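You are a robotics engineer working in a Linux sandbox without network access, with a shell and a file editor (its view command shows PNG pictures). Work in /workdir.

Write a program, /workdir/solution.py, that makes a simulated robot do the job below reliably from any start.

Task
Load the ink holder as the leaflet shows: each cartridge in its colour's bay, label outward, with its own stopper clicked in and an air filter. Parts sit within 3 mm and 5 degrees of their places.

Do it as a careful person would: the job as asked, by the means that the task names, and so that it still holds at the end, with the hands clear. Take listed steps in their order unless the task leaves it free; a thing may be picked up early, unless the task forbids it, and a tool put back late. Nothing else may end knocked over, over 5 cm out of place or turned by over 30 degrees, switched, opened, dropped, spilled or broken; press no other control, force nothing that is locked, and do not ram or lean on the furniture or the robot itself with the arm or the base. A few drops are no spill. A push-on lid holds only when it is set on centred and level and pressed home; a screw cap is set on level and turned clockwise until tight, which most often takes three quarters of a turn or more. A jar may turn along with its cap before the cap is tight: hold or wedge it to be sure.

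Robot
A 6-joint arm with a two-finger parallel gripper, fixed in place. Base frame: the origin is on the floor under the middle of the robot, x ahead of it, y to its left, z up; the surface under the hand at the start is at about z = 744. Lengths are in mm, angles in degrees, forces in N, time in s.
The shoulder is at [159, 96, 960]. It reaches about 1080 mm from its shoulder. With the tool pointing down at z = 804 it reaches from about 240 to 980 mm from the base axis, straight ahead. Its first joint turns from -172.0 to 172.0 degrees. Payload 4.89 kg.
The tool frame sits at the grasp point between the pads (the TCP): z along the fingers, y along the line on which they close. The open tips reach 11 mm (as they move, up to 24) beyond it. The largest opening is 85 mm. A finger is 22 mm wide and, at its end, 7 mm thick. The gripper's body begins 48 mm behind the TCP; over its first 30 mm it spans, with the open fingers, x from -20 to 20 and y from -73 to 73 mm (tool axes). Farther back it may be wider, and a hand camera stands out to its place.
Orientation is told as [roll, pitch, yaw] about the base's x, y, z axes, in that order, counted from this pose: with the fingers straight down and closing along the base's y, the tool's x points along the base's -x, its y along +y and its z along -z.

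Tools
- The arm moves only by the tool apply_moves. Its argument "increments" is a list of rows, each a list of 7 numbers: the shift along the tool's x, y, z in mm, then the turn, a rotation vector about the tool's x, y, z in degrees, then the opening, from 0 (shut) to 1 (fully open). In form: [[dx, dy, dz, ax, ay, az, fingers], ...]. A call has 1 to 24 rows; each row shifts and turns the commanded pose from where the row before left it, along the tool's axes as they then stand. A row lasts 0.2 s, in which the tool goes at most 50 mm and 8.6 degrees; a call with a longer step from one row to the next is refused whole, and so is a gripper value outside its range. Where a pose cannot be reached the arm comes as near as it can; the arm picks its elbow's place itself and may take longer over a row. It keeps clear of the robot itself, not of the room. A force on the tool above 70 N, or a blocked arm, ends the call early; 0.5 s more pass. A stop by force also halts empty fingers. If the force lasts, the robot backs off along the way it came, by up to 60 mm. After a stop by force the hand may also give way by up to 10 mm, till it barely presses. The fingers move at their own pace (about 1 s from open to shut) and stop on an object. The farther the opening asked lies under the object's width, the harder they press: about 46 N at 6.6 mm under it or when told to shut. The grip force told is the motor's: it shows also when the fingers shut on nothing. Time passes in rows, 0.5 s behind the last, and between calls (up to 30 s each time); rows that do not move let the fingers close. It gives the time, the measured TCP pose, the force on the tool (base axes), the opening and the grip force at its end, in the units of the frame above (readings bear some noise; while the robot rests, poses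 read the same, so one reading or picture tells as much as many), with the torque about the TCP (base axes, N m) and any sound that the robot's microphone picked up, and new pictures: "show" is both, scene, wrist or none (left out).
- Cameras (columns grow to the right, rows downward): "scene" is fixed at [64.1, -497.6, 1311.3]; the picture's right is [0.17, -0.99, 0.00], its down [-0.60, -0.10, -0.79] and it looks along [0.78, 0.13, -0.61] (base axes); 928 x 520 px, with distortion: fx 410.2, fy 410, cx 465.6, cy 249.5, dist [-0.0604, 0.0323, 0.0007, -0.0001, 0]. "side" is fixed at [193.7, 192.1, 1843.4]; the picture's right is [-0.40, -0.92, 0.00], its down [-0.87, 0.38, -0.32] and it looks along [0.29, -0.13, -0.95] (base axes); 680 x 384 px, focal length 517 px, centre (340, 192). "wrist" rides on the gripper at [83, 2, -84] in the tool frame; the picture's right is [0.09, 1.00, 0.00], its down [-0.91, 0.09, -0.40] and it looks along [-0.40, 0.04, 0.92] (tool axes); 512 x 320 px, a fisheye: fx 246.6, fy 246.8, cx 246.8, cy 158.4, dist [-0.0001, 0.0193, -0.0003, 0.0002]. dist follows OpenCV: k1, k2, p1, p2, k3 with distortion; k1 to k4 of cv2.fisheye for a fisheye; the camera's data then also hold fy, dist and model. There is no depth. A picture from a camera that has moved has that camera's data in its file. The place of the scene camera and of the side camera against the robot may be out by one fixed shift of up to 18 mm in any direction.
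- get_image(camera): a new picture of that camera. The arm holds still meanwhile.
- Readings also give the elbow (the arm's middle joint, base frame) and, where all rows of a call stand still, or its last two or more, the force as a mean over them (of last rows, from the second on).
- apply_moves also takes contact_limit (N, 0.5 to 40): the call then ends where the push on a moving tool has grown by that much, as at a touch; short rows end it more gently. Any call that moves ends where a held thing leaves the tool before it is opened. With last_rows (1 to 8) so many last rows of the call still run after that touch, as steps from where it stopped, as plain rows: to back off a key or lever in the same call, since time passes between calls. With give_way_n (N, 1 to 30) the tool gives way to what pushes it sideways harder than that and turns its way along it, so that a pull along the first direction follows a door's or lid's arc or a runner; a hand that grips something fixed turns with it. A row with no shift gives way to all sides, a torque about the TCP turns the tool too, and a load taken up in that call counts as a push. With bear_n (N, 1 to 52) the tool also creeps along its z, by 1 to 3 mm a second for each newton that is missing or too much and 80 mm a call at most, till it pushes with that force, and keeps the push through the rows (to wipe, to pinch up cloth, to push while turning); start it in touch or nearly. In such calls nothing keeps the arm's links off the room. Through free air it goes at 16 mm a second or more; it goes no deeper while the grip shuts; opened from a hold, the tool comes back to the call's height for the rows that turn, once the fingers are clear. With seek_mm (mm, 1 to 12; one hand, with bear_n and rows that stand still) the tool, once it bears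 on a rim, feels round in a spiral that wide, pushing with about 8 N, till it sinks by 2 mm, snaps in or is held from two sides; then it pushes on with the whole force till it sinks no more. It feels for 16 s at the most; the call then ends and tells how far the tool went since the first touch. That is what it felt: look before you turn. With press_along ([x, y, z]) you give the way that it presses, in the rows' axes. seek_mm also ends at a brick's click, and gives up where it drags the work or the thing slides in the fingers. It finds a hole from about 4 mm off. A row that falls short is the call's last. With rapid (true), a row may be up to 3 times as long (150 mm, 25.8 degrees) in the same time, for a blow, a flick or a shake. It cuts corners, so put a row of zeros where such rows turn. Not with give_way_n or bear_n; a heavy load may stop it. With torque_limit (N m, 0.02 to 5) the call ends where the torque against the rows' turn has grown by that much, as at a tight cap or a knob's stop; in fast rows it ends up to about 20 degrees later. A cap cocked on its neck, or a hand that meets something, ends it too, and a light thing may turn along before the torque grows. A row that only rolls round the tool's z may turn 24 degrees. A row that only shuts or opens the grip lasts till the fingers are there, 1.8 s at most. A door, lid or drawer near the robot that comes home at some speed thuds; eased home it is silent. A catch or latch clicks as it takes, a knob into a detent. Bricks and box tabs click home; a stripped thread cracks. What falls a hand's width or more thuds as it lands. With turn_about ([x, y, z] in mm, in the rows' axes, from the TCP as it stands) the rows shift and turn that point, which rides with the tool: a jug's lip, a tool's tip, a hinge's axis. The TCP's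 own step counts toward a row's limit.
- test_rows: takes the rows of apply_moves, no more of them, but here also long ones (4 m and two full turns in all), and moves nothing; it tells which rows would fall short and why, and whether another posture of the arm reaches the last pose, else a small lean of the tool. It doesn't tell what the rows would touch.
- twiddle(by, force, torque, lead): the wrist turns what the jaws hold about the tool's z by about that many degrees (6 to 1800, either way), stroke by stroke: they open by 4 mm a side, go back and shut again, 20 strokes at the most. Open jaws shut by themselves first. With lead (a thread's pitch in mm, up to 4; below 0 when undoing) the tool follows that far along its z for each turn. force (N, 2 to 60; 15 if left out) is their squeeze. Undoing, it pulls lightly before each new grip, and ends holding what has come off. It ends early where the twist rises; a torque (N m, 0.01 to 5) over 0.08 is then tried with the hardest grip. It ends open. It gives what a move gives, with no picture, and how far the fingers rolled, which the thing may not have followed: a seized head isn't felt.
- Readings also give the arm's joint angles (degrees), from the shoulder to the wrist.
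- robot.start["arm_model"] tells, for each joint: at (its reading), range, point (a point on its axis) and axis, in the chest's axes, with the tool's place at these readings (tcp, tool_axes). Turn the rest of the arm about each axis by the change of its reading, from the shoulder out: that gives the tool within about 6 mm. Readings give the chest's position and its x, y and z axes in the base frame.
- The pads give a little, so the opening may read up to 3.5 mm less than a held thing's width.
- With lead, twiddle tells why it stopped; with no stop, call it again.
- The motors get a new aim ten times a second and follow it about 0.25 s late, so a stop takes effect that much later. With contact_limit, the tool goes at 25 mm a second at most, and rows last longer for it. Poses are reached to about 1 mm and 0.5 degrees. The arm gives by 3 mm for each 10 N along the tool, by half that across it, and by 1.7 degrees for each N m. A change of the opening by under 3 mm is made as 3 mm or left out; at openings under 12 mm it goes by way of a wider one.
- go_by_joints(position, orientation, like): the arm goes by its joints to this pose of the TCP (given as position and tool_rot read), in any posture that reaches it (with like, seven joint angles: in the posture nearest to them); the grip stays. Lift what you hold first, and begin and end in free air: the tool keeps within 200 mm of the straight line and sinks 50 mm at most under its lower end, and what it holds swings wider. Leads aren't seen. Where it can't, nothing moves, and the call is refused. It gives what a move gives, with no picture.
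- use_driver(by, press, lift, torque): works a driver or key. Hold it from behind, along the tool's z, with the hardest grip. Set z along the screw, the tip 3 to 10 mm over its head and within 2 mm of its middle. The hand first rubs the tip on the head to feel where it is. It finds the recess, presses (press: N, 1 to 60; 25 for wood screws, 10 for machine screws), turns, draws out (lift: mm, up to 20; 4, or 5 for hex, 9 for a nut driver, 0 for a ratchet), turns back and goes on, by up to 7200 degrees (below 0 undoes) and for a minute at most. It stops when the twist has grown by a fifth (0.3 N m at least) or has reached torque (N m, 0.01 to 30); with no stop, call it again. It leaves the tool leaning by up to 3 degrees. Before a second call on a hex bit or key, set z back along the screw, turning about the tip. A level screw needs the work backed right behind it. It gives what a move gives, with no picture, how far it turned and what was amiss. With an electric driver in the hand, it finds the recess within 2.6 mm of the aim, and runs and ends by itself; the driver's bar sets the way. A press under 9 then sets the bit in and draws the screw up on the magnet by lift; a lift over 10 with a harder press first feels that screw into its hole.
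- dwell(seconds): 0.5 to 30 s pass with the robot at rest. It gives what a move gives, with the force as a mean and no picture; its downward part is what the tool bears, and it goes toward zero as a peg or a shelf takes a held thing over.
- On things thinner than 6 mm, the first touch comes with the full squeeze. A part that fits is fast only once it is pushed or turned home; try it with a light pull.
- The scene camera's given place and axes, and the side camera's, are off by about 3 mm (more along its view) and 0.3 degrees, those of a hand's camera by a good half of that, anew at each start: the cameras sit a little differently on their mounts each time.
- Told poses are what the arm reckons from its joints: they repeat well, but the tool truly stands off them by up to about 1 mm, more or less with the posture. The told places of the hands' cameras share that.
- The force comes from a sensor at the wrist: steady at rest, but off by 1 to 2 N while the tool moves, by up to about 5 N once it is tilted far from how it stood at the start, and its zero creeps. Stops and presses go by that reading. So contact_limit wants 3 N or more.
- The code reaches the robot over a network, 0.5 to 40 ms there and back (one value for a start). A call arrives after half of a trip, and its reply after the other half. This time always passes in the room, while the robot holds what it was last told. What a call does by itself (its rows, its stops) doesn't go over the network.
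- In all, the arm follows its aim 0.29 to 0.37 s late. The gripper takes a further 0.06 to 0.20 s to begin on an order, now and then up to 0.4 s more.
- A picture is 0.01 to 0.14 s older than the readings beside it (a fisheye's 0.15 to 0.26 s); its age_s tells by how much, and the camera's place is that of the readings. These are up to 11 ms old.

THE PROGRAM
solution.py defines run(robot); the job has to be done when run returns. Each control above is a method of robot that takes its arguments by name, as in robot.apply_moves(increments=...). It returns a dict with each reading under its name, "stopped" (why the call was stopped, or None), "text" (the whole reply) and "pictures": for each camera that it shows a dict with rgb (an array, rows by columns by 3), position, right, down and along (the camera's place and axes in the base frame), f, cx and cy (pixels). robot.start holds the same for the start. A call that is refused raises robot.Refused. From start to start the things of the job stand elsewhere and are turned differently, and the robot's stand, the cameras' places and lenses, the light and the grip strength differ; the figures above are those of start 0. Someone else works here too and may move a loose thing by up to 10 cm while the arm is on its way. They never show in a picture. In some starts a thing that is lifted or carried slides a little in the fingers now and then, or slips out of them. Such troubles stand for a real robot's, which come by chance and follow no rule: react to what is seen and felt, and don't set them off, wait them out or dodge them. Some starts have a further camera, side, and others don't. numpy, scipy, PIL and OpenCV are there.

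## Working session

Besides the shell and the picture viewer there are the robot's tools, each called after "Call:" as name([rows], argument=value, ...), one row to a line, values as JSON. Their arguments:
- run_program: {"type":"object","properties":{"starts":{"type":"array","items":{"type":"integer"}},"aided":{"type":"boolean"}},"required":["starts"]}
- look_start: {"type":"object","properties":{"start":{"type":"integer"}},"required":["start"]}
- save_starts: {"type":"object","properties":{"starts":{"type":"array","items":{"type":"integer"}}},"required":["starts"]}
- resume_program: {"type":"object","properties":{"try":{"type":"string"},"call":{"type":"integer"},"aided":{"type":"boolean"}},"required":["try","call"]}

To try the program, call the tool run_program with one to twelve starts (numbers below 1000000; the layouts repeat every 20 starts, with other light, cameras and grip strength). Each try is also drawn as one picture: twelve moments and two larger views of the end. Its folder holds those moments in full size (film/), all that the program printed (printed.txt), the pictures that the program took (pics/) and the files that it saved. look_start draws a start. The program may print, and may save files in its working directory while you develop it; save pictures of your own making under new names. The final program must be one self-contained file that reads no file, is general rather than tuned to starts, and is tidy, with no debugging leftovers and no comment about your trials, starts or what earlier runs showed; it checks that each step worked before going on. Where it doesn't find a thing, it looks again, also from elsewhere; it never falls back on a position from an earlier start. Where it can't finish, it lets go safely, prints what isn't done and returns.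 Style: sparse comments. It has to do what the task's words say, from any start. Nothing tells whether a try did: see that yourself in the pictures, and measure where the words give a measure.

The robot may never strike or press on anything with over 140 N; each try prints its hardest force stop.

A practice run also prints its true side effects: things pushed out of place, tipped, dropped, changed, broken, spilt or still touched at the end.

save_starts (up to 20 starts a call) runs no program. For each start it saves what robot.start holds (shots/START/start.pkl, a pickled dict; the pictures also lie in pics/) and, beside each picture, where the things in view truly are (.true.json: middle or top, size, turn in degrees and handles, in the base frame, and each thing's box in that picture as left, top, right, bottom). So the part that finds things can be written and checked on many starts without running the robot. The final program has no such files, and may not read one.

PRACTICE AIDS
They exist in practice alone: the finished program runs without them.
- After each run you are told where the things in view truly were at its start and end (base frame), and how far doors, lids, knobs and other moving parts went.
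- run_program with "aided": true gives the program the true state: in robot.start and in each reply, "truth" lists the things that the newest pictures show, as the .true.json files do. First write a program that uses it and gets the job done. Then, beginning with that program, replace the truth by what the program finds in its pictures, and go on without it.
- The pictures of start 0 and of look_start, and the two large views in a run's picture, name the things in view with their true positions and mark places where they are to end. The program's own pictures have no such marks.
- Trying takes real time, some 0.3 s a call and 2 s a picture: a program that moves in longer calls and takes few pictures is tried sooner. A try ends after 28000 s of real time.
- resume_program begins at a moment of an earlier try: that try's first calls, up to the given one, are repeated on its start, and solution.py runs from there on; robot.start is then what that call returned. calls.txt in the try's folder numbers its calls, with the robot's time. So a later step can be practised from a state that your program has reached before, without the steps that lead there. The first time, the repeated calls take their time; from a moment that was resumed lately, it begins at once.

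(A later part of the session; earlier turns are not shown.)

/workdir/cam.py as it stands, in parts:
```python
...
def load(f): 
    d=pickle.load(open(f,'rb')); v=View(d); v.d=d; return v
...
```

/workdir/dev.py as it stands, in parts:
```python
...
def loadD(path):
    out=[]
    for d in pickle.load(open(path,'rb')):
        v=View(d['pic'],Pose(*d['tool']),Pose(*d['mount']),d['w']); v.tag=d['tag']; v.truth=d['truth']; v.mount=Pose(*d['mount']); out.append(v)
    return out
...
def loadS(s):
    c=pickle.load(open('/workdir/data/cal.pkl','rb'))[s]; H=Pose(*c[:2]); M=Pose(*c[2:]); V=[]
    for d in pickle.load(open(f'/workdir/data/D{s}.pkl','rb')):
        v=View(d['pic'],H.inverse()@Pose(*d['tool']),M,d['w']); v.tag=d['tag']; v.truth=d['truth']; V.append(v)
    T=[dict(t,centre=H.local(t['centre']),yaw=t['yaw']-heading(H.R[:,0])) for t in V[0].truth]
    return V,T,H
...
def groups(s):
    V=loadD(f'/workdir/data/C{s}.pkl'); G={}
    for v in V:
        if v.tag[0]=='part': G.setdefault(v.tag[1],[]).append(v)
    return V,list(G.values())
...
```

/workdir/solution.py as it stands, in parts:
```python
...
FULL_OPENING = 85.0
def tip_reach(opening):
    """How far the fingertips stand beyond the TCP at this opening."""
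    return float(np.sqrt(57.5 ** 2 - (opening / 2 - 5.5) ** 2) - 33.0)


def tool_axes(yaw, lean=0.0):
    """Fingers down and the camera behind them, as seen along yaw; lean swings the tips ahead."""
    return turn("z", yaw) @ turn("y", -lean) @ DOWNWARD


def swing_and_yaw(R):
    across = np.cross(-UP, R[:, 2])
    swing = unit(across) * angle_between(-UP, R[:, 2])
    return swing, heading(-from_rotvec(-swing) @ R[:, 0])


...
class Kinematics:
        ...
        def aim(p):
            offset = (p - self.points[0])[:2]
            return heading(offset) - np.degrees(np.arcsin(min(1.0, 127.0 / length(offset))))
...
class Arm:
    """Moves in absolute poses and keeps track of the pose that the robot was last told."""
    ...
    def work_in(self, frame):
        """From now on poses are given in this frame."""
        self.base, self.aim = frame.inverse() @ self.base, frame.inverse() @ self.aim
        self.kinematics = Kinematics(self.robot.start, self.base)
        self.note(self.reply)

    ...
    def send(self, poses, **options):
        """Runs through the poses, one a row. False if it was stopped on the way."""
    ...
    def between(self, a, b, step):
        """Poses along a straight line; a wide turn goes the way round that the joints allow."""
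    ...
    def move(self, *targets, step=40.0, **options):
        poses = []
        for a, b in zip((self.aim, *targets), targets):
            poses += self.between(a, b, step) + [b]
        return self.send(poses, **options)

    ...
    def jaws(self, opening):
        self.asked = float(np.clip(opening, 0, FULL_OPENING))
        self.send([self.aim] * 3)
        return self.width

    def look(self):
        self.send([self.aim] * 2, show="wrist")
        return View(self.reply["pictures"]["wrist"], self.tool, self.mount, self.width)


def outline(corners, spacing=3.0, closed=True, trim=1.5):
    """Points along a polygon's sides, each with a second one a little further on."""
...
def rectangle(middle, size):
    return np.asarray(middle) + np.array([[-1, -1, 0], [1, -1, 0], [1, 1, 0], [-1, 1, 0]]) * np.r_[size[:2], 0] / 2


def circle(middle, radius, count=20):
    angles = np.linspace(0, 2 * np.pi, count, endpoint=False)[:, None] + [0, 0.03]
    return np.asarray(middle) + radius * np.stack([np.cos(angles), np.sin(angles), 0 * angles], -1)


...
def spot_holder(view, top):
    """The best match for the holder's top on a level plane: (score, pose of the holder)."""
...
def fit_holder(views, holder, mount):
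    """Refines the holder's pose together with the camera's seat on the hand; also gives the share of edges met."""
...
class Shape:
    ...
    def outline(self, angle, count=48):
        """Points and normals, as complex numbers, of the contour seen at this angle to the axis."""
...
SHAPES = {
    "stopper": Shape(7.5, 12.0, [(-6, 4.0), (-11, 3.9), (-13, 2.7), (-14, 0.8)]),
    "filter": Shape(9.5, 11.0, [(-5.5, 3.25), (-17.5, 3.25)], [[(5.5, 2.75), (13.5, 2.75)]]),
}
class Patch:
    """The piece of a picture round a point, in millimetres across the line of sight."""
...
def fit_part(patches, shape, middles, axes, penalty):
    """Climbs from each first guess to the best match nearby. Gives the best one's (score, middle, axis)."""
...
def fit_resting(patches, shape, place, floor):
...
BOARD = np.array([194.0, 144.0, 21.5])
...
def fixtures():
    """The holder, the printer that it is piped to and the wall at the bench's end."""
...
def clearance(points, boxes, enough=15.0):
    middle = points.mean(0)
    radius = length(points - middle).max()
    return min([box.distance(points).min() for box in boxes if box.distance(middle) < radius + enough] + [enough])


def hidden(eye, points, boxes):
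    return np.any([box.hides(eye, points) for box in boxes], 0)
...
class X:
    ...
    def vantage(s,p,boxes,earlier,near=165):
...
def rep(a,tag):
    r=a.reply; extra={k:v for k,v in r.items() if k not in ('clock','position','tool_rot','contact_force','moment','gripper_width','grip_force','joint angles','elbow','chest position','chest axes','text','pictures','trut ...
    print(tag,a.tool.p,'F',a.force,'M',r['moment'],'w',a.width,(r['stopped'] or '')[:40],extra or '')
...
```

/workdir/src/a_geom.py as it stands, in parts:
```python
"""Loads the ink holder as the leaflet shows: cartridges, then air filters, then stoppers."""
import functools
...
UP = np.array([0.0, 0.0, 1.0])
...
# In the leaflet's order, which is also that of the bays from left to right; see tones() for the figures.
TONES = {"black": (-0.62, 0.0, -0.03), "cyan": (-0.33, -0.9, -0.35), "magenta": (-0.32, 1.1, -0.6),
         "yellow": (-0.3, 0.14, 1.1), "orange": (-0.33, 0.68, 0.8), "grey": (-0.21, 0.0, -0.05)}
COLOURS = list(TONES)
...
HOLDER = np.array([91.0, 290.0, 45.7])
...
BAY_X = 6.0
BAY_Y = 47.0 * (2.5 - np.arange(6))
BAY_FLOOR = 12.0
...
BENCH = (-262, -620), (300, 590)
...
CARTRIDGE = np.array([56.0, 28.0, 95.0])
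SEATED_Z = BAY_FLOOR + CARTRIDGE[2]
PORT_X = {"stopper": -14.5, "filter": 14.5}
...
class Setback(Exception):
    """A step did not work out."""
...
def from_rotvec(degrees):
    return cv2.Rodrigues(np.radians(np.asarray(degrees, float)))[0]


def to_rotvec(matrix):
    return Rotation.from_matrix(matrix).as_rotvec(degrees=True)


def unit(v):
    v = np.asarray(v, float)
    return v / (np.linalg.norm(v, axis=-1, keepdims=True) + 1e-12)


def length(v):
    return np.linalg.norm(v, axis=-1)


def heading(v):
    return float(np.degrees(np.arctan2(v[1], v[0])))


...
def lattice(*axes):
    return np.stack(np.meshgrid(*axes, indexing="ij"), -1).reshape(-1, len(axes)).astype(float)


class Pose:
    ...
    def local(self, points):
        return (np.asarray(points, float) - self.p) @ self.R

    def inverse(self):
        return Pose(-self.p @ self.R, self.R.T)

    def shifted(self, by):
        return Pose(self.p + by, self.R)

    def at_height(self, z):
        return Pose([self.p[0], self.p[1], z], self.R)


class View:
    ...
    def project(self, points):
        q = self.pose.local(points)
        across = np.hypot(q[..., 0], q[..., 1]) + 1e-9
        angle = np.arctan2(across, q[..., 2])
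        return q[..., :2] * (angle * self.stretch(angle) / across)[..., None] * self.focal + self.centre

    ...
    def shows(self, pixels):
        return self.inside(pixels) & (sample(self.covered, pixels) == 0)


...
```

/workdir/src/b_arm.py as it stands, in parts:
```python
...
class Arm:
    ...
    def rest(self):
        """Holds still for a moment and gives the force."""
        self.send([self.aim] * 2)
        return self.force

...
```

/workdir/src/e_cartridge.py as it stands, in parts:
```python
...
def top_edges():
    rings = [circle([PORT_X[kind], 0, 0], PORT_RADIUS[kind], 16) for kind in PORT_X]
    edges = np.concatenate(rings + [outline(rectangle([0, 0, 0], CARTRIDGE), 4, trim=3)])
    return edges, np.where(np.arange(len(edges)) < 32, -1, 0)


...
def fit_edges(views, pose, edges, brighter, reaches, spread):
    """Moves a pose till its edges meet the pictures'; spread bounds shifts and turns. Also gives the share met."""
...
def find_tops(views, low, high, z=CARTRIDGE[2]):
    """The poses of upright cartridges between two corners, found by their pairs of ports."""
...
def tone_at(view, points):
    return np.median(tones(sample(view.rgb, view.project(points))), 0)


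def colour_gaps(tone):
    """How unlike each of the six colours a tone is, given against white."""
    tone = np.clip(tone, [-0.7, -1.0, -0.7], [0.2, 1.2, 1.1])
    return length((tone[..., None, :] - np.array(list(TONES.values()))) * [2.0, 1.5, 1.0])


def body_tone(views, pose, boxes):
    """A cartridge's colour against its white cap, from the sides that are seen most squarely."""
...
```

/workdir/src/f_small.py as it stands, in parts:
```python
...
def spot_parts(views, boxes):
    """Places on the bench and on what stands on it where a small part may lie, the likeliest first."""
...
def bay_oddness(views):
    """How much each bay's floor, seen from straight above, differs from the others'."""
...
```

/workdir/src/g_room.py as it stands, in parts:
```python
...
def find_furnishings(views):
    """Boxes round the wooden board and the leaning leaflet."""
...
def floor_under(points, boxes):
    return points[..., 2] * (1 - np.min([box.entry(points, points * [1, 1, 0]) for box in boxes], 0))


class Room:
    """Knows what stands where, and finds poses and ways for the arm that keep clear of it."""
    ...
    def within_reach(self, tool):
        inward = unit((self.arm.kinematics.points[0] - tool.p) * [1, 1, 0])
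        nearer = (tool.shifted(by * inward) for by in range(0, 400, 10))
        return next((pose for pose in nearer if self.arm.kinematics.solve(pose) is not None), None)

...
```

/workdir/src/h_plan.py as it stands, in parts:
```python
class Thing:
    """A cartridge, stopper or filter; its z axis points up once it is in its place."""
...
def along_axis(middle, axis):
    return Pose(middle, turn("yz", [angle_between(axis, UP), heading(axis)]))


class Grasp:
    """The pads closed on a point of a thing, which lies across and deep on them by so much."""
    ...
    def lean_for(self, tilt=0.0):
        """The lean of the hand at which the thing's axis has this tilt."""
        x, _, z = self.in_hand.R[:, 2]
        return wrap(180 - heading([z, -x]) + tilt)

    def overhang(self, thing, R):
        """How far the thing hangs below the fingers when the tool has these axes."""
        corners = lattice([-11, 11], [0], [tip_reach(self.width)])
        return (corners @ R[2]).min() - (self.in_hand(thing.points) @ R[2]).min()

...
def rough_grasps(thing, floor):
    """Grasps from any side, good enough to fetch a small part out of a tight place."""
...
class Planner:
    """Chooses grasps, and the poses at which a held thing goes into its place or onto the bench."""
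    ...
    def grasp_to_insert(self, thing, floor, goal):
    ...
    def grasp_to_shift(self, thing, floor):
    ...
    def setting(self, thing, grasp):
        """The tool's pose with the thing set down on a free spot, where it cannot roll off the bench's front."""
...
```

```bash
cd /workdir && cat > src/j_hand.py <<'E'


class Hand:
    """Travels, grips, feels and presses."""

    def __init__(self, arm, room):
        self.arm, self.room = arm, room
        self.held = self.grasp = None

    def check(self, moved):
        if self.held and self.arm.width < 2.5:
            self.held = None
            raise Setback("it slipped out of the fingers")
        if not moved:
            raise Setback(f"the arm stopped: {self.arm.reply['stopped']}")

    def go_over(self, target):
        arm = self.arm
        body = self.room.hand(round(arm.width))
        if self.held:
            body = np.r_[body, self.grasp.in_hand(self.held.points)]
        route = self.room.route(arm.aim, target, body, self.room.boxes(), low=bool(self.held))
        way = route if self.held else route[::2]
        self.check(arm.move(route[0], *way, route[-1], step=22 if self.held else 48))

    def look_from(self, tool):
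        if self.arm.asked < FULL_OPENING:
            self.go_over(self.arm.aim)
            self.open_wide()
        self.go_over(tool)
        if length(self.arm.aim.p - tool.p) > 3:
            self.check(self.arm.move(tool, step=25))
        return self.arm.look()

    def open_wide(self):
        arm = self.arm
        clear = self.room.route(arm.aim, arm.aim, self.room.hand(FULL_OPENING), self.room.boxes(), low=False)[0]
        if clear.p[2] > arm.aim.p[2] + 3:
            arm.move(clear)
        arm.jaws(FULL_OPENING)

    def lower(self, target, gently=8.0, limit=4.0):
        """Goes down to the target or to the first touch, the last stretch slowly. Gives the height left."""
        arm = self.arm
        if arm.aim.p[2] < target.p[2] + gently + 2 or arm.move(target.shifted(gently * UP), step=4.5, contact_limit=limit + 1):
            arm.move(target, step=1.5, contact_limit=limit)
        self.check(True)
        return arm.tool.p[2] - target.p[2]

    def take(self, thing, grasp):
        arm, closing = self.arm, grasp.tool.R[:, 1]
        before = grasp.tool.shifted(25 * unit(UP - closing * closing[2]))
        arm.jaws(grasp.opening)
        self.go_over(before)
        if self.lower(before, 0) > 3 or self.lower(grasp.tool, 0 if thing.kind == "cartridge" else 15) > 2.5:
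            raise Setback("the fingers met something")
        if arm.reply["stopped"]:
            arm.move(arm.aim.shifted(0.7 * UP))
        in_hand = arm.tool.inverse() @ thing.pose
        width = arm.jaws(0)
        log('take', thing.kind, thing.colour, 'sq', grasp.square, 'lean', round(grasp.lean_for()), 'hold %.1f' % grasp.hold, grasp.in_hand.p, '->', in_hand.p, 'open', grasp.opening, 'w', width, arm.reply['grip_force']) #DBG
        if width < 2.5 or (grasp.square and not -2.0 < width - grasp.width < 1.5):
            arm.jaws(grasp.opening)
            raise Setback("the fingers did not close on it as planned")
        grasp.in_hand = Pose(in_hand.p * [1, 0, 1] + grasp.in_hand.p * [0, 1, 0], grasp.in_hand.R)
        self.held, self.grasp = thing, grasp
        self.room.things.remove(thing)

    def let_go(self, gap):
        thing, self.held = self.held, None
        thing.pose = self.arm.tool @ self.grasp.in_hand
        self.room.things.append(thing)
        self.arm.jaws(self.arm.width + gap)
        self.arm.move(self.arm.aim.shifted(30 * UP), step=10)

    def put_down(self, tool):
        self.go_over(tool)
        left = self.lower(tool.shifted(-0.5 * UP))
        log('put down', tool.p, 'left %.1f' % left, self.arm.width) #DBG
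        self.let_go(12)

    def feel_in(self, bottom, depth):
        """Lowers the held thing into an opening of this depth, feeling round for it if it lands on the rim."""
        arm = self.arm
        for reach in (3, 6, None):
            left = self.lower(Pose([*arm.aim.p[:2], bottom.p[2] + max(0, depth - 6)], bottom.R), 10) + max(0, depth - 6)
            log('  feel', reach, 'left %.1f of %.1f' % (left, depth), arm.tool.p - bottom.p, arm.force, arm.width) #DBG
            if left < depth - 2.5:
                return
            if reach:
                arm.send([arm.aim] * 2, bear_n=8, seek_mm=reach, press_along=[float(v) for v in -arm.aim.R[2]])
                log('  seek', arm.tool.p - bottom.p, arm.force) #DBG
        raise Setback("it did not find the opening")

    def push(self, force, farthest, until=lambda: False):
        """Presses down step by step. False if nothing resists with that force within so many millimetres."""
        arm, start, felt = self.arm, self.arm.tool.p[2], 0.0
        for _ in range(25):
            if until() or felt > force - 2:
                return True
            if start - arm.tool.p[2] > farthest:
                break
            arm.move(arm.aim.shifted(-np.clip(0.25 * (force - felt), 1, 4) * UP), step=2)
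            felt = arm.rest()[2]
            log('   push %.1f' % (start - arm.tool.p[2]), arm.force, arm.heard, level=2) #DBG
        return until()

    def fish(self, y):
        """Shuts the fingers in a bay: that grips a stray part, or rakes it inwards if they land on it."""
        arm, boxes = self.arm, self.room.boxes()
        floors = [Pose([BAY_X, y, BAY_FLOOR + tip_reach(20) + 1.5], tool_axes(yaw)) for yaw in (90, -90)]
        floor = max(floors, key=lambda tool: clearance(tool.shifted(35 * UP)(self.room.hand(27)), boxes, 60))
        arm.jaws(20)
        self.go_over(floor)
        for _ in range(8):
            left = self.lower(floor.shifted(24 * UP), 10) + 24
            if not arm.reply["stopped"]:
                arm.jaws(27)
                floor = floor.shifted([np.sign(arm.force[0]) * 0.6 * (abs(arm.force[0]) > 2.5), 0, 0])
                left = self.lower(floor, 30)
            arm.move(arm.aim.shifted((-1.5 if left > 3 else 0) * UP))
            pressed = arm.rest() #DBG
            arm.jaws(0)
            log('fish left %.1f' % left, pressed, arm.force, arm.width) #DBG
            arm.move(floor.shifted(38 * UP), step=8)
            if arm.width > 2.5 or left < 3:
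                return arm.width > 2.5
            arm.jaws(20)
            arm.look() #DBG
        raise Setback("a stray part does not come out of its bay")
E
cat > src/k_eyes.py <<'E'


class Scout:
    """Finds the holder and the loose things with the hand's camera, and keeps the room's list of them."""

    def __init__(self, hand):
        self.hand, self.arm, self.room = hand, hand.arm, hand.room
        self.surveys, self.white = 0, None

    def find_holder(self):
        arm = self.arm
        for x, y in ((560, 0), (500, -120), (620, 120), (460, 60), (660, -80)):
            arm.move(Pose([x, y, 1120], tool_axes(0)))
            score, holder = spot_holder(arm.look(), 744 + HOLDER[2])
            if score < 0.62:
                continue
            views = []
            for ahead, yaw, lean in ((-10, 0, 0), (-60, 0, 25), (20, 0, -20), (0, 90, 0), (0, -90, 0), (0, -150, 0)):
                tool = holder @ Pose([ahead, 0, 172], tool_axes(yaw, lean))
                arm.move(*arm.between(arm.aim, tool, 39, by_joints=True))
                views.append(arm.look())
            holder, mount, share = fit_holder(views, holder, arm.mount)
            log('holder', score, share, holder.p) #DBG
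            if share > 0.4:
                arm.mount = mount
                arm.work_in(holder)
                return
        raise Setback("the holder was not found")

    def survey(self):
        """Pictures of the whole bench, each time from other places."""
        ahead, aside = ((0, 0), (-25, 70), (15, -40), (-50, 35))[self.surveys % 4]
        self.surveys += 1
        views = []
        for x, lean, ys in ((-170, -10, range(-440, 441, 146)), (-15, -10, range(400, -501, -150)), (135, 0, range(-440, 441, 146))):
            for y in ys:
                tool = self.room.within_reach(Pose([x + ahead, min(y + aside, 470), 230], tool_axes(0, lean)))
                views += [self.hand.look_from(tool)] if tool else []
        return views

    def search(self):
        views, room = self.survey(), self.room
        room.things = [thing for thing in room.things if thing.done]
        if self.white is None:
            room.fixed = fixtures() + find_furnishings(views)
        self.note_cartridges(views)
        self.note_parts(views)
        log('search', [(t.kind[0], t.colour, *np.round(t.pose.p).astype(int).tolist(), round(t.tilt)) for t in room.things if not t.done]) #DBG

    def count(self, kind):
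        return sum(thing.kind == kind for thing in self.room.things)

    def note_cartridges(self, views):
        room, found = self.room, []
        for floor in (0, BAY_FLOOR, BOARD[2], HOLDER[2]):
            for pose in find_tops(views, *BENCH, floor + CARTRIDGE[2]) if self.count("cartridge") < 6 else []:
                middle = pose([[0, 0, -CARTRIDGE[2] / 2]])
                feet = pose(lattice([-22, 0, 22], [-9, 9], [-CARTRIDGE[2] / 2]))
                if clearance(middle, room.boxes()) > 10 and abs(floor_under(feet, room.fixed).max() - floor) < 6:
                    found.append(Thing("cartridge", pose))
                    room.things.append(found[-1])
        if self.white is None and found:
            tops = [(view, thing.pose(lattice([-4, 0, 4], [-8, 0, 8], [0]))) for thing in found for view in views]
            self.white = np.median([tone_at(view, top) for view, top in tops if view.shows(view.project(top)).all()], 0)
        for thing in found:
            thing.tone = body_tone(views, thing.pose, room.boxes(thing))
            if thing.tone is None:
                thing.tone = body_tone(self.views_of(thing, thing.pose.p, 3), thing.pose, room.boxes(thing))
        self.name_colours("cartridge")

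    def note_parts(self, views):
        room, boxes, fits = self.room, self.room.boxes(), []
        for place in spot_parts(views, boxes)[:20 + 15 * min(self.surveys, 4)]:
            showing = [view for view in views if view.shows(view.project(circle(place, 14, 6)[:, 0])).all()
                       and not hidden(view.pose.p, place + 4 * UP, boxes)]
            if showing:
                nearest = sorted(showing, key=lambda view: length(view.pose.p - place))[:5]
                score, *fit = fit_resting(nearest, place, floor_under(place, boxes), boxes)
                fits.append((score - 0.12 / len(nearest) ** 2, *fit, nearest))
        log('fits', ' '.join('%s%.0f' % (f[1][0], 100 * f[0]) for f in sorted(fits, key=lambda fit: -fit[0])[:20])) #DBG
        for score, kind, middle, axis, nearest in sorted(fits, key=lambda fit: -fit[0]):
            apart = all(length(middle - thing.pose.p) > 13 for thing in room.things)
            if apart and score > (0.55 if self.count(kind) >= 6 else max(0.3, 0.48 - 0.04 * self.surveys)):
                room.things.append(Thing(kind, along_axis(middle, axis), self.part_tone(nearest, middle)))
        self.name_colours("stopper")

    def part_tone(self, views, middle):
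        tone = np.median([tone_at(view, middle + lattice(*[[-3, 0, 3]] * 3)) for view in views], 0)
        return None if self.white is None else tone - self.white

    def name_colours(self, kind):
        """Shares out the colours that are still wanted among the loose things of a kind."""
        things = [thing for thing in self.room.things if thing.kind == kind]
        wanted = [k for k, colour in enumerate(COLOURS) if not any(thing.done and thing.colour == colour for thing in things)]
        loose = [thing for thing in things if not thing.done and thing.tone is not None]
        for thing in loose:
            thing.colour = None
        gaps = colour_gaps(np.reshape([thing.tone for thing in loose], (-1, 3)))[:, wanted]
        for row, column in zip(*linear_sum_assignment(np.minimum(gaps, 1.2))):
            if gaps[row, column] < min(1.2, gaps[row].min() + 0.35):
                loose[row].colour = COLOURS[wanted[column]]

    def views_of(self, thing, place, count, earlier=()):
        views = list(earlier)
        for _ in range(count):
            tool = self.room.vantage(place, thing, views)
            if tool is None:
                raise Setback("there is no room to look at it")
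            views.append(self.hand.look_from(tool))
        return views

    def inspect(self, thing):
        """Measures a thing from near by. It is struck off the list if it is not there."""
        there = self.inspect_cartridge(thing) if thing.kind == "cartridge" else self.inspect_part(thing)
        if not there:
            self.room.things.remove(thing)
        self.name_colours("stopper")
        dbg_error(self.arm, thing, there) #DBG
        return there

    def inspect_cartridge(self, thing):
        views = self.views_of(thing, thing.pose.p, 2)
        place = thing.pose.p
        tops = [top for top in find_tops(views, place - 50, place + 50, place[2]) if length(top.p - place) < 12]
        if tops:
            thing.pose = tops[0]
        return bool(tops)

    def inspect_part(self, thing):
        place, boxes, views = thing.pose.p, self.room.boxes(thing), []
        for count, enough in ((2, 0.62), (1, 0.52), (1, 0.44)):
            views = self.views_of(thing, place, count, views)
            score, kind, middle, axis = fit_resting(views, place, floor_under(place, boxes), boxes)
            log('  fit', kind, '%.2f' % score, middle - place, level=2) #DBG
            if score > enough and all(length(middle - other.pose.p) > 11 for other in self.room.things if other is not thing):
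                thing.__init__(kind, along_axis(middle, axis), self.part_tone(views, middle))
                return True
        return False

    def odd_bays(self):
        """The bays that do not look empty."""
        views, R = [], tool_axes(0, -10)
        for y in BAY_Y:
            tools = (Pose([BAY_X, y, z] - R @ self.arm.mount.p, R) for z in range(170, 400, 10))
            views.append(self.hand.look_from(next(
                tool for tool in tools if clearance(tool(self.room.hand(FULL_OPENING)), self.room.boxes()) > 12)))
        log('bays', bay_oddness(views)) #DBG
        return BAY_Y[bay_oddness(views) > 0.23]

    def check_grip(self):
        """Measures the held thing anew in the fingers; it may have slid."""
        thing, grasp, view = self.hand.held, self.hand.grasp, self.arm.look()
        self.hand.check(True)
        expected = view.tool @ grasp.in_hand
        if thing.kind == "cartridge":
            edges, brighter = cartridge_edges(expected.local(view.pose.p))
            closing = np.abs(grasp.in_hand.R[1])
            pose, share = fit_edges([view], expected, edges, brighter, (8, 4, 2, 2), np.r_[9 - 8.7 * closing, 0.1 + 9 * closing])
        else:
            def strayed(middles, axes):
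                return (0.03 * abs(view.tool.local(middles)[:, 1]) + 0.5 * abs(axes @ view.tool.R[:, 1])
                        + 0.02 * abs((middles - expected.p) @ unit(expected.p - view.pose.p)) + 0.05 * length(axes - expected.R[:, 2]))
            axes = np.array([from_rotvec(view.tool.R[:, 1] * by) @ expected.R[:, 2] for by in range(-45, 46, 5)])
            share, middle, axis = fit_part([Patch(view, expected.p)], SHAPES[thing.kind], np.tile(expected.p, (len(axes), 1)), axes, strayed)
            pose = Pose(middle, Rotation.align_vectors([axis], [expected.R[:, 2]])[0].as_matrix() @ expected.R)
        seen = view.tool.inverse() @ pose
        log('  grip %.2f' % share, seen.p - grasp.in_hand.p, to_rotvec(seen.R @ grasp.in_hand.R.T), self.arm.width, 'true', dbg_inhand(self.arm, thing, expected)) #DBG
E
cat > src/m_job.py <<'E'


class Job:
    def __init__(self, robot):
        self.arm = Arm(robot)
        self.room = Room(self.arm)
        self.planner = Planner(self.room)
        self.hand = Hand(self.arm, self.room)
        self.scout = Scout(self.hand)
        self.fitted = {kind: {} for kind in ("cartridge", "filter", "stopper")}

    def lacking(self, kind):
        return [colour for colour in COLOURS if colour not in self.fitted[kind]]

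    def work(self):
        self.scout.find_holder()
        self.attempt(self.scout.search)
        for y in self.scout.odd_bays():
            self.attempt(self.clear_bay, y)
        for kind in self.fitted:
            self.fit_all(kind)
            if self.lacking("cartridge"):
                return

    def attempt(self, step, *arguments):
        try:
            step(*arguments)
            return True
        except Setback as setback:
            print(f"Setback: {setback}.")
            self.free_hand()
            return False

    def free_hand(self):
        """Sets down what is still held, on a free spot or else right below."""
        try:
            if self.hand.held:
                self.set_aside()
        except Setback:
            if self.hand.held:
                self.arm.move(self.arm.aim.at_height(tip_reach(self.arm.width)), step=3, contact_limit=4)
                self.hand.let_go(8)

    def set_aside(self):
        tool = self.planner.setting(self.hand.held, self.hand.grasp)
        if tool is None:
            raise Setback("there is no room to set it down")
        self.hand.put_down(tool)

    def clear_bay(self, y):
        while self.hand.fish(y):
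            tool = self.arm.tool
            stray = Thing("filter", along_axis(tool([0, 0, tip_reach(self.arm.width) - 8]), tool.R[:, 0]))
            self.hand.held, self.hand.grasp = stray, Grasp(stray, tool.R, stray.pose.p, 0, 8, False)
            self.set_aside()
            self.scout.inspect(stray)

    def next_thing(self, kind):
        """The loose thing whose turn it is; cartridges go in the leaflet's order."""
        wanted = {"cartridge": self.lacking(kind)[:1], "filter": [None], "stopper": self.lacking(kind)}[kind]
        loose = [thing for thing in self.room.things
                 if thing.kind == kind and not thing.done and thing.colour in wanted and thing.tries < 6]
        return min(loose, key=lambda thing: (thing.tries // 3, wanted.index(thing.colour), length(thing.pose.p - self.arm.tool.p)), default=None)

    def fit_all(self, kind):
        searches = 0
        while self.lacking(kind):
            thing, lacking = self.next_thing(kind), len(self.lacking(kind))
            if thing:
                self.attempt(self.advance, thing)
                searches *= len(self.lacking(kind)) == lacking
            elif searches < 4:
                searches += 1
                self.attempt(self.scout.search)
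            else:
                return

    def advance(self, thing):
        """Puts a thing in its place, or else where it can be gripped better."""
        kind, tries = thing.kind, thing.tries + 1
        thing.tries = tries
        there = self.scout.inspect(thing)
        thing.tries = tries
        colour = self.lacking(kind)[0] if kind == "filter" else thing.colour
        if not there or thing.kind != kind or colour is None:
            return
        if kind == "cartridge":
            goal = np.array([BAY_X, BAY_Y[COLOURS.index(colour)], SEATED_Z])
        else:
            goal = self.fitted["cartridge"][colour].pose([PORT_X[kind], 0, SHAPES[kind].half])
        floor = floor_under(thing.pose(thing.points.mean(0)), self.room.boxes(thing))
        grasp = self.planner.grasp_to_insert(thing, floor, goal)
        if grasp is None:
            return self.shift(thing, floor)
        self.hand.take(thing, grasp)
        (self.seat if kind == "cartridge" else self.plug)(thing, goal)
        thing.done, self.fitted[kind][colour] = True, thing
        log('DONE', kind, colour) #DBG

    def shift(self, thing, floor):
        grasp = self.planner.grasp_to_shift(thing, floor)
        if grasp is None:
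            raise Setback(f"there is no room to grip a {thing.kind}")
        self.hand.take(thing, grasp)
        self.set_aside()

    def bring(self, thing, goal, depth):
        """Carries the held thing to just above its opening. Gives the tool's pose with the thing in place."""
        def insertion():
            tool = self.planner.insertion(thing, self.hand.grasp, goal)
            if tool is None:
                raise Setback("it lies badly in the fingers")
            return tool
        self.hand.go_over(insertion().shifted((depth + 6) * UP))
        self.scout.check_grip()
        tool = insertion()
        self.hand.lower(tool.shifted((depth + 4) * UP), 0)
        return tool

    def seat(self, cartridge, goal):
        depth = HOLDER[2] - BAY_FLOOR
        tool = self.bring(cartridge, goal, depth)
        self.hand.feel_in(tool, depth)
        left = self.hand.lower(self.arm.aim.at_height(tool.p[2] - 3), limit=10) - 3
        log('  seat left %.1f' % left, self.arm.force) #DBG
        if left > 4:
            self.set_aside()
            self.clear_bay(goal[1])
            raise Setback("the cartridge did not reach its bay's floor")
        self.hand.let_go(6)
        cartridge.pose = Pose(goal)
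        if not self.scout.inspect(cartridge) or length(cartridge.pose.p - goal) > 2.5 or abs(heading(cartridge.pose.R[:, 0])) > 4:
            raise Setback("the cartridge does not sit right")

    def plug(self, part, goal):
        arm, hand, shape = self.arm, self.hand, SHAPES[part.kind]
        tool = self.bring(part, goal, shape.stem)
        entry = min(hand.grasp.overhang(part, tool.R), shape.stem)
        arm.heard.clear()
        hand.feel_in(tool.shifted((shape.stem - entry) * UP), entry)
        left = hand.lower(arm.aim.at_height(tool.p[2] + shape.stem - entry - 3), 15, limit=12 if part.kind == "filter" else 4) - 3
        log('  plug left %.1f' % left, arm.force, swing_and_yaw(tool.R)[1]) #DBG
        hand.let_go(7)
        part.pose = Pose(goal)
        top = Pose(goal + (shape.top + tip_reach(0)) * UP, tool_axes(0))
        hand.go_over(top)
        arm.jaws(0)
        left = hand.lower(top.shifted(-2 * UP), 10) - 2
        if part.kind == "stopper":
            home = hand.push(60, 4, lambda: any("snap" in line for line in arm.heard)) and any("snap" in line for line in arm.heard)
        else:
            home = hand.push(40, max(left, 0) + 4)
        log('  press touch %.1f end %.1f' % (left, arm.tool.p[2] - top.p[2]), arm.force, arm.heard) #DBG
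        arm.move(arm.aim.shifted(40 * UP), step=15)
        if not home:
            raise Setback(f"the {part.kind} did not go home")

    def withdraw(self):
        self.free_hand()
        self.arm.move(self.arm.aim.shifted(60 * UP))
        if self.scout.surveys:
            self.hand.go_over(self.room.within_reach(Pose([-150, -100, 320], tool_axes(0))))


def run(robot):
    job = Job(robot)
    for step in (job.work, job.withdraw):
        try:
            step()
        except (Setback, robot.Refused) as trouble:
            print(f"Gave up: {trouble}.")
    dbg_end(job) #DBG
    undone = [f"{kind} for {', '.join(job.lacking(kind))}" for kind in job.fitted if job.lacking(kind)]
    print(f"Not done: {'; '.join(undone)}." if undone else "The holder is loaded.")
E
cat > src/w_dbg.py <<'E'


import pickle, time
np.set_printoptions(precision=1, suppress=True, linewidth=250)
DBG = dict(clock=0, views=[], calls=-1, t0=time.time())
def log(*a, level=1):
    print(('%4.0f' if level == 1 else '   .%.0f') % DBG['clock'], *[round(float(x), 2) if isinstance(x, float) else x for x in a], flush=True)
def dbg_note(arm, reply):
    if reply.get('clock') != DBG['clock'] or DBG['calls'] < 0: DBG['calls'] += 1
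    DBG['clock'] = reply.get('clock', 0)
    if reply.get('stopped') and 'contact' not in reply['stopped'] and 'touch' not in reply['stopped']: log('STOP', reply['stopped'])
    for l in reply['text'].splitlines():
        if (l.startswith('heard') and 'snap' not in l) or 'seek' in l or 'felt' in l: log('TEXT', l[:200])
def dbg_truth(arm):
    return [dict(t, centre=arm.base(t['centre'])) for t in arm.reply.get('truth') or []]
def dbg_view(arm):
    p = {k: v for k, v in arm.reply['pictures']['wrist'].items() if k != 'rgb'}
    DBG['views'].append(dict(call=DBG['calls'], clock=DBG['clock'], pic=p, tool=(arm.tool.p, arm.tool.R), mount=(arm.mount.p, arm.mount.R), w=arm.width, truth=dbg_truth(arm), base=(arm.base.p, arm.base.R)))
    pickle.dump(DBG['views'], open('V.pkl', 'wb'))
def dbg_near(arm, thing, pose):
    c = pose([0, 0, {'cartridge': -47.5, 'stopper': -4, 'filter': -2.5}[thing.kind]])
    T = [t for t in dbg_truth(arm) if thing.kind in t['name'] and length(t['centre'] - c) < 110]
    t = min(T, key=lambda t: length(t['centre'] - c), default=None)
    return t, c
def dbg_error(arm, thing, there):
    t, c = dbg_near(arm, thing, thing.pose)
    log('inspect', there, thing.kind, thing.colour, thing.pose.p, 'tilt %.0f head %.0f' % (thing.tilt, heading(thing.pose.R[:, 0 if thing.tilt < 10 else 2])), np.round(thing.tone * 10) if thing.kind == 'stopper' and thing.tone is not None else '', *([t['name'].split()[0], t['centre'] - c, t['tilt']] if t else []))
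def dbg_inhand(arm, thing, pose):
    t, c = dbg_near(arm, thing, pose)
    return t and str(((t['centre'] - c) @ arm.tool.R)) + ' %s' % t['tilt']
def dbg_end(job):
    log('END calls', DBG['calls'], 'pics', len(DBG['views']), 'real %.0f cpu %.0f' % (time.time() - DBG['t0'], time.process_time()))
E
cat >> src/e_cartridge.py <<'E'


def cartridge_edges(eye):
    """A cartridge's edges and the seam under its cap, as far as they face an eye given in its frame."""
    low, high = -CARTRIDGE / [2, 2, 1], CARTRIDGE * [0.5, 0.5, 0]
    edges, brighter = top_edges() if eye[2] > 0 else (np.zeros((0, 2, 3)), np.zeros(0))
    for z in (0, -CAP, low[2]):
        corners = rectangle([0, 0, z], CARTRIDGE)
        lines = list(zip(corners, np.roll(corners, 1, 0))) * int(z < 0 or eye[2] <= 0)
        for a, b in lines + [(corner, corner + low[2] * UP) for corner in corners if z == 0]:
            middle = (a + b) / 2
            if np.any((middle == low) & (eye < low)) or np.any((middle == high) & (eye > high)):
                edges = np.r_[edges, outline([a, b], 4, closed=False, trim=3)]
    return edges, np.pad(brighter, (0, len(edges) - len(brighter)))
E
sed -i 's/^SEATED_Z = /CAP = 14.0\n&/' src/a_geom.py
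python - <<'E'
s=open('/workdir/src/a_geom.py').read()
s=s.replace('"cyan": (-0.33, -0.9, -0.35), "magenta": (-0.32, 1.1, -0.6)','"cyan": (-0.3, -0.6, -0.33), "magenta": (-0.3, 1.0, -0.5)')
open('/workdir/src/a_geom.py','w').write(s)
s=open('/workdir/src/e_cartridge.py').read()
s=s.replace("[-0.7, -1.0, -0.7], [0.2, 1.2, 1.1]","[-0.7, -0.6, -0.5], [0.2, 1.0, 1.1]")
open('/workdir/src/e_cartridge.py','w').write(s)
E
cat > mk.sh <<'E'
#!/bin/bash
# ./mk.sh -> debug build; ./mk.sh final -> clean build; ./mk.sh x_foo -> debug build + experiment
cd /workdir
if [ "$1" = final ]; then cat src/[a-v]_*.py | grep -v '#DBG' > solution.py
elif [ -n "$1" ]; then cat src/[a-w]_*.py src/$1.py > solution.py
else cat src/[a-w]_*.py > solution.py; fi
python -m py_compile solution.py
E
cat > t4.py <<'E'
from dev import *
np.set_printoptions(precision=1)
class FakeRobot: pass
def world(s):
    r=FakeRobot(); r.start=pickle.load(open(f'shots/{s%20}/start.pkl','rb')); job=Job(r)
    c=pickle.load(open('data/cal.pkl','rb'))[s%20]; job.arm.work_in(Pose(*c[:2]))
    V=loadD(f'data/C{s}.pkl'); S=[v for v in V if v.tag=='survey']; job.arm.mount=V[0].mount
    def sv(): job.scout.surveys+=1; return S
    job.scout.survey=sv; job.scout.search(); return job
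if __name__=='__main__':
  for s in map(int,sys.argv[1:]):
    job=world(s); P=job.planner; room=job.room
    for kind in job.fitted:
      for k,t in enumerate(sorted([t for t in room.things if t.kind==kind],key=lambda t:COLOURS.index(t.colour) if t.colour else 0)):
        k=COLOURS.index(t.colour) if t.colour else k%6
        goal=np.array([BAY_X,BAY_Y[k],SEATED_Z])+(0 if kind=='cartridge' else np.array([PORT_X[kind],0,SHAPES[kind].half]))
        t0=time.time(); v=room.vantage(t.pose.p,t,[]); t1=time.time(); g=P.grasp_to_insert(t,0,goal); mode='ins'
        if g is None: g=P.grasp_to_shift(t,0); mode='SHIFT'
        if g is None: print(kind,t.colour,t.pose.p,'NONE',time.time()-t1)
        else:
            e=P.insertion(t,g,goal) if mode=='ins' else P.setting(t,g); t2=time.time()
            R=room.route(g.tool,e,np.r_[room.hand(g.width),g.in_hand(t.points)],room.boxes(t),True)
            f=lambda T:'yaw %4.0f lean %3.0f'%(swing_and_yaw(T.R)[1],heading([-T.R[2,2],-T.R[2,0]]))
            print(kind[:4],t.colour,'tilt %.0f'%t.tilt,mode,g.square,f(g.tool),'->',f(e),'w',g.width,g.opening,'hold %.1f entry %.1f'%(g.hold,g.overhang(t,e.R)),g.in_hand.p,'zmax %.0f'%max(p.p[2] for p in R),'t %.1f %.1f %.1f'%(t1-t0,t2-t1,time.time()-t2))
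        t.pose=Pose(goal)
E
export OMP_NUM_THREADS=1 OPENBLAS_NUM_THREADS=1; python t4.py 110 108
```

```text
   0 board [  -3.  -284.8   21.5] 0.19 0.93 leaflet [214. 212.   4.]
   0 fits f74 f72 f72 f72 f69 f68 s63 s62 s61 s60 s60 s56 s39 s38 s35 s35 s34 s34 s33 s33
   0 search [('c', 'yellow', -13, 349, 95, 0), ('c', 'black', -161, 343, 95, 0), ('c', 'orange', -118, 229, 95, 0), ('c', 'magenta', 58, 311, 95, 0), ('c', 'grey', -43, 275, 95, 0), ('c', 'cyan', 111, 196, 95, 0), ('f', None, 167, 15, 18, 6), ('f', None, 121, -134, 19, 2), ('f', None, -94, -167, 18, 5), ('f', None, -154, -106, 19, 3), ('f', None, 68, -435, 18, 3), ('f', None, -209, -64, 18, 3), ('s', 'orange', -101, -385, 7, 92), ('s', 'cyan', -55, 16, 8, 88), ('s', 'yellow', -62, -365, 7, 174), ('s', 'black', -140, -364, 7, 92), ('s', 'magenta', -96, -93, 7, 90), ('s', 'grey', 58, -183, 8, 84)]
cart black tilt 0 ins True yaw  133 lean  -0 -> yaw   -0 lean  -0 w 28.0 42.0 hold 3.7 entry 65.0 [ 0.   0.  -6.1] zmax 196 t 0.0 0.1 0.0
cart cyan tilt 0 ins True yaw  -41 lean   0 -> yaw   -0 lean   0 w 28.0 42.0 hold 3.7 entry 65.0 [ 0.   0.  -6.1] zmax 147 t 0.0 0.0 0.0
cart magenta tilt 0 ins True yaw   51 lean   0 -> yaw   -0 lean  -0 w 28.0 42.0 hold 3.7 entry 65.0 [ 0.   0.  -6.1] zmax 208 t 0.0 0.0 0.0
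cart yellow tilt 0 ins True yaw  112 lean  -0 -> yaw   -0 lean  -0 w 28.0 42.0 hold 3.7 entry 65.0 [ 0.   0.  -6.1] zmax 208 t 0.0 0.1 0.1
cart orange tilt 0 ins True yaw   22 lean  -0 -> yaw  180 lean  -0 w 28.0 42.0 hold 3.7 entry 65.0 [-0.   0.  -6.1] zmax 208 t 0.0 0.0 0.1
cart grey tilt 0 ins True yaw   69 lean  -0 -> yaw    0 lean  -0 w 28.0 42.0 hold 3.7 entry 65.0 [-0.   0.  -6.1] zmax 208 t 0.0 0.0 0.1
filt None tilt 6 ins True yaw   -0 lean  -0 -> yaw    0 lean  -6 w 19.5 33.5 hold 2.8 entry 13.7 [-3.   0.  20.6] zmax 158 t 0.0 0.3 0.0
filt None tilt 2 ins True yaw   -0 lean  -0 -> yaw    0 lean  -1 w 19.0 33.0 hold 2.8 entry 14.3 [ 0.   0.  20.7] zmax 158 t 0.0 0.2 0.0
filt None tilt 5 ins True yaw   -0 lean  -0 -> yaw    0 lean   1 w 20.0 34.0 hold 2.8 entry 14.3 [ 0.   0.  20.6] zmax 158 t 0.1 0.2 0.0
filt None tilt 3 ins True yaw   -0 lean  -0 -> yaw    0 lean   3 w 19.0 33.0 hold 2.8 entry 13.8 [ 0.   0.  20.7] zmax 158 t 0.0 0.3 0.0
filt None tilt 3 ins True yaw   -0 lean  -0 -> yaw    0 lean  -1 w 19.5 33.5 hold 2.8 entry 14.3 [ 0.   0.  20.6] zmax 158 t 0.0 0.2 0.1
filt None tilt 3 ins True yaw   -0 lean  -0 -> yaw    0 lean   2 w 19.0 33.0 hold 2.8 entry 13.9 [ 0.   0.  20.7] zmax 158 t 0.0 0.2 0.0
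stop black tilt 92 SHIFT True yaw  -30 lean  -0 -> yaw  180 lean   2 w 15.0 29.0 hold 4.5 entry 1.5 [ 0.   0.  18.9] zmax 71 t 0.0 0.3 0.1
stopper cyan [-55.2  16.4   7.8] NONE 15.093201398849487
stop magenta tilt 90 SHIFT True yaw  -25 lean  -0 -> yaw  150 lean  -0 w 15.0 29.0 hold 4.5 entry 1.4 [ 0.   0.  18.5] zmax 74 t 0.1 0.4 0.0
stop yellow tilt 174 SHIFT True yaw  -90 lean -20 -> yaw   -7 lean  42 w 16.0 30.0 hold 1.3 entry 5.9 [ 6.   0.2 24.2] zmax 77 t 0.0 2.6 0.1
stop orange tilt 92 SHIFT True yaw  -89 lean  -0 -> yaw   -0 lean  -2 w 15.0 29.0 hold 4.5 entry 1.6 [ 0.   0.  18.9] zmax 71 t 0.0 0.3 0.0
stop grey tilt 84 SHIFT False yaw  120 lean  -0 -> yaw   93 lean  -0 w 21.0 35.0 hold 4.0 entry 1.6 [-5.5  3.6 17.8] zmax 70 t 0.1 7.8 0.0
   0 board [  -2.7 -285.    21.5] 0.17 0.88 leaflet [190. 216.   4.]
   0 fits f72 f71 f70 f69 s68 f68 f66 s64 s62 s61 f60 s59 s54 f37 s34 s33 s33 s33 s31 s31
   0 search [('c', 'yellow', -205, 104, 95, 0), ('c', 'magenta', 57, 426, 95, 0), ('c', 'grey', -125, 180, 95, 0), ('c', 'black', -147, 256, 95, 0), ('c', 'cyan', 143, 145, 95, 0), ('c', 'orange', -1, 308, 95, 0), ('f', None, -41, -191, 18, 5), ('f', None, -143, -305, 18, 2), ('f', None, 156, -297, 18, 5), ('s', 'cyan', 154, -183, 8, 95), ('f', None, -183, -133, 18, 1), ('f', None, -143, 60, 18, 1), ('s', 'magenta', 134, -340, 8, 89), ('s', 'grey', -125, -28, 7, 89), ('s', 'orange', -124, -131, 7, 94), ('f', None, 139, -437, 17, 3), ('s', 'yellow', 32, -176, 8, 79), ('s', 'black', -54, -70, 8, 89)]
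cart black tilt 0 ins True yaw  -18 lean  -0 -> yaw -180 lean   0 w 28.0 42.0 hold 3.7 entry 65.0 [ 0.   0.  -6.1] zmax 147 t 0.0 0.0 0.0
cart cyan tilt 0 ins True yaw  -51 lean  -0 -> yaw   -0 lean   0 w 28.0 42.0 hold 3.7 entry 65.0 [ 0.   0.  -6.1] zmax 147 t 0.0 0.0 0.0
cart magenta tilt 0 ins True yaw   14 lean  -0 -> yaw    0 lean  -0 w 28.0 42.0 hold 3.7 entry 65.0 [ 0.   0.  -6.1] zmax 208 t 0.0 0.0 0.1
cart yellow tilt 0 ins True yaw   89 lean  -0 -> yaw    0 lean  -0 w 28.0 42.0 hold 3.7 entry 65.0 [ 0.  -0.  -6.1] zmax 147 t 0.0 0.0 0.0
cart orange tilt 0 ins True yaw  -27 lean  -0 -> yaw    0 lean  -0 w 28.0 42.0 hold 3.7 entry 65.0 [ 0.   0.  -6.1] zmax 208 t 0.0 0.0 0.1
cart grey tilt 0 ins True yaw  -60 lean  -0 -> yaw    0 lean   0 w 28.0 42.0 hold 3.7 entry 65.0 [ 0.  -0.  -6.1] zmax 208 t 0.0 0.0 0.0
filt None tilt 5 ins True yaw   75 lean  -0 -> yaw    0 lean   2 w 19.5 33.5 hold 2.8 entry 14.0 [ 0.   0.  20.6] zmax 158 t 0.1 0.4 0.0
filt None tilt 2 ins True yaw   -0 lean  -0 -> yaw    0 lean   1 w 19.0 33.0 hold 2.8 entry 14.3 [ 0.   0.  20.7] zmax 158 t 0.0 0.2 0.1
filt None tilt 5 ins True yaw   -0 lean  20 -> yaw    0 lean  15 w 19.5 33.5 hold 2.8 entry 13.2 [ 6.   0.  20.6] zmax 159 t 0.0 0.5 0.0
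filt None tilt 1 ins True yaw   -0 lean  -0 -> yaw    0 lean   1 w 19.0 33.0 hold 2.8 entry 14.1 [ 0.   0.  20.7] zmax 158 t 0.0 0.2 0.0
filt None tilt 1 ins True yaw   -0 lean  -0 -> yaw    0 lean  -0 w 19.0 33.0 hold 2.8 entry 14.2 [ 0.   0.  20.7] zmax 158 t 0.0 0.3 0.0
filt None tilt 3 ins True yaw  -15 lean  20 -> yaw    0 lean  17 w 19.0 33.0 hold 2.8 entry 13.1 [ 6.  -0.  20.7] zmax 159 t 0.1 0.4 0.1
stop black tilt 89 SHIFT False yaw    0 lean  25 -> yaw  101 lean  25 w 21.0 35.0 hold 2.3 entry 1.2 [-4.5  3.3 24.4] zmax 86 t 0.1 14.0 0.0
stop cyan tilt 95 SHIFT False yaw    0 lean  25 -> yaw   17 lean  25 w 18.0 32.0 hold 3.9 entry 1.4 [ 4.5  0.  20.2] zmax 165 t 0.1 3.0 0.1
stop magenta tilt 89 ins True yaw   27 lean  20 -> yaw  180 lean -69 w 15.0 29.0 hold 1.9 entry 5.9 [-3.   0.  22.6] zmax 148 t 0.0 0.1 0.1
stop yellow tilt 79 ins True yaw   67 lean  10 -> yaw  180 lean -69 w 15.0 29.0 hold 2.4 entry 8.4 [-6.  0. 22.] zmax 149 t 0.1 0.4 0.1
stop orange tilt 94 SHIFT True yaw  -29 lean   5 -> yaw    0 lean   1 w 15.0 29.0 hold 4.5 entry 2.4 [ 0.  -0.  19.5] zmax 71 t 0.0 0.4 0.0
stop grey tilt 89 ins True yaw   -1 lean -20 -> yaw    0 lean  69 w 15.0 29.0 hold 1.7 entry 4.6 [ 1.5  0.  22.9] zmax 145 t 0.1 0.1 0.0
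```

```bash
cd /workdir && python - <<'E'
from dev import *
np.set_printoptions(precision=0)
n=0
for s in range(20):
    V,T,H=loadS(s)
    n+=sum('stopper' in t['name'] for t in T)
    o=[(t['name'].split()[1][:4],t['tilt'],t['centre']) for t in T if ('stopper' in t['name'] and not 87<t['tilt']<93) or ('filter' in t['name'] and t['tilt']>3)]
    if o: print(s,*[f'{a} {b} {c}' for a,b,c in o])
print(n)
E
```

```text
0 filt 91 [173. -58.  10.]
2 filt 91 [ 121. -194.    9.]
3 filt 91 [137.  17.  10.]
6 filt 91 [101. -62.   8.]
7 filt 117 [114. -36.  12.] stop 93 [ 76. -19.   8.]
9 filt 91 [ 69. -47.  10.] filt 91 [91. -8. 10.]
10 stop 180 [ -49. -370.   10.]
11 filt 91 [ 67. -88.   9.] stop 180 [165. -66.   9.] stop 66 [99.  9.  7.]
12 filt 120 [121.  56.  13.] stop 94 [111. -30.   7.]
15 filt 91 [72.  2. 10.]
16 filt 91 [-202. -321.    9.]
18 filt 91 [107.  34.  10.]
80
```

```bash
cd /workdir && cat > /tmp/d.py <<'E'
import sys; sys.path.insert(0,'/workdir')
from t4 import *
job=world(110); P=job.planner; room=job.room
t=[t for t in room.things if t.colour=='cyan' and t.kind=='stopper'][0]; print(t.pose.p,heading(t.pose.R[:,2]))
g=P.grasp_to_shift(t,0); print(g and (g.square,g.width,g.hold,swing_and_yaw(g.tool.R)))
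for c in room.things:
    if c.kind=='cartridge': c.pose=Pose([BAY_X,BAY_Y[COLOURS.index(c.colour)],SEATED_Z])
B=room.boxes(t); o=[]
for g in rough_grasps(t,0):
    h=g.tool(room.hand(g.width+4)); far=length(h-g.tool.p)>50
    o.append((clearance(h[~far],B),clearance(h[far],B),g.hold,g.width,swing_and_yaw(g.tool.R)[1],length(swing_and_yaw(g.tool.R)[0]),*g.in_hand.p))
o=np.array(o); print(o[(o[:,0]>0)&(o[:,2]>-1)])
E
python /tmp/d.py | tail -n +4
```

```text
[-55.2  16.4   7.8] -111.06786184521572
None
[[   1.7   -5.3    1.3   21.5 -180.     0.     7.     2.5   17.7]
 [   1.7    3.     0.    21.5 -180.     0.     7.     2.4   26. ]
 [   1.5    6.6    0.2   19.5  -15.    25.    -7.6   -3.9   25.8]
 [   1.8    7.1   -0.4   19.5  -15.    25.    -7.6   -3.8   26.4]
 [   4.1   13.8   -0.4   20.    -7.5   25.    -7.3   -3.5   25.6]
 [   4.4   14.2   -0.7   19.5   -7.5   25.    -7.3   -3.4   26.2]
 [   1.3   11.1    0.4   21.    -7.5   25.    -4.8   -3.2   24.4]
 [   2.1   12.3   -0.7   20.5   -7.5   25.    -4.8   -3.    26.2]
 [   1.7   -3.5    1.3   21.5    0.     0.    -7.    -2.5   17.7]
 [   1.7    4.8    0.    21.5    0.     0.    -7.    -2.4   26. ]
 [   6.9   15.    -1.    20.     0.    25.    -7.    -2.3   26.1]
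 [   3.9   15.     0.2   21.5    0.    25.    -4.5   -2.5   24.3]
 [   4.6   15.    -0.8   20.     0.    25.    -4.5   -2.3   26.1]
 [   0.6   15.    -0.8   20.     0.    25.    -0.    -2.3   26.1]
 [   4.1   13.8   -0.7   20.5    7.5   25.    -6.7   -1.6   25.3]
 [   4.3   14.1   -0.8   20.     7.5   25.    -6.7   -1.4   25.9]
 [   1.3   11.1   -0.4   21.5    7.5   25.    -4.2   -1.9   24.1]
 [   2.1   12.3   -0.8   20.     7.5   25.    -4.2   -1.4   25.9]
 [   1.5    6.6   -0.6   20.    15.    25.    -6.4   -1.    25.2]]
```

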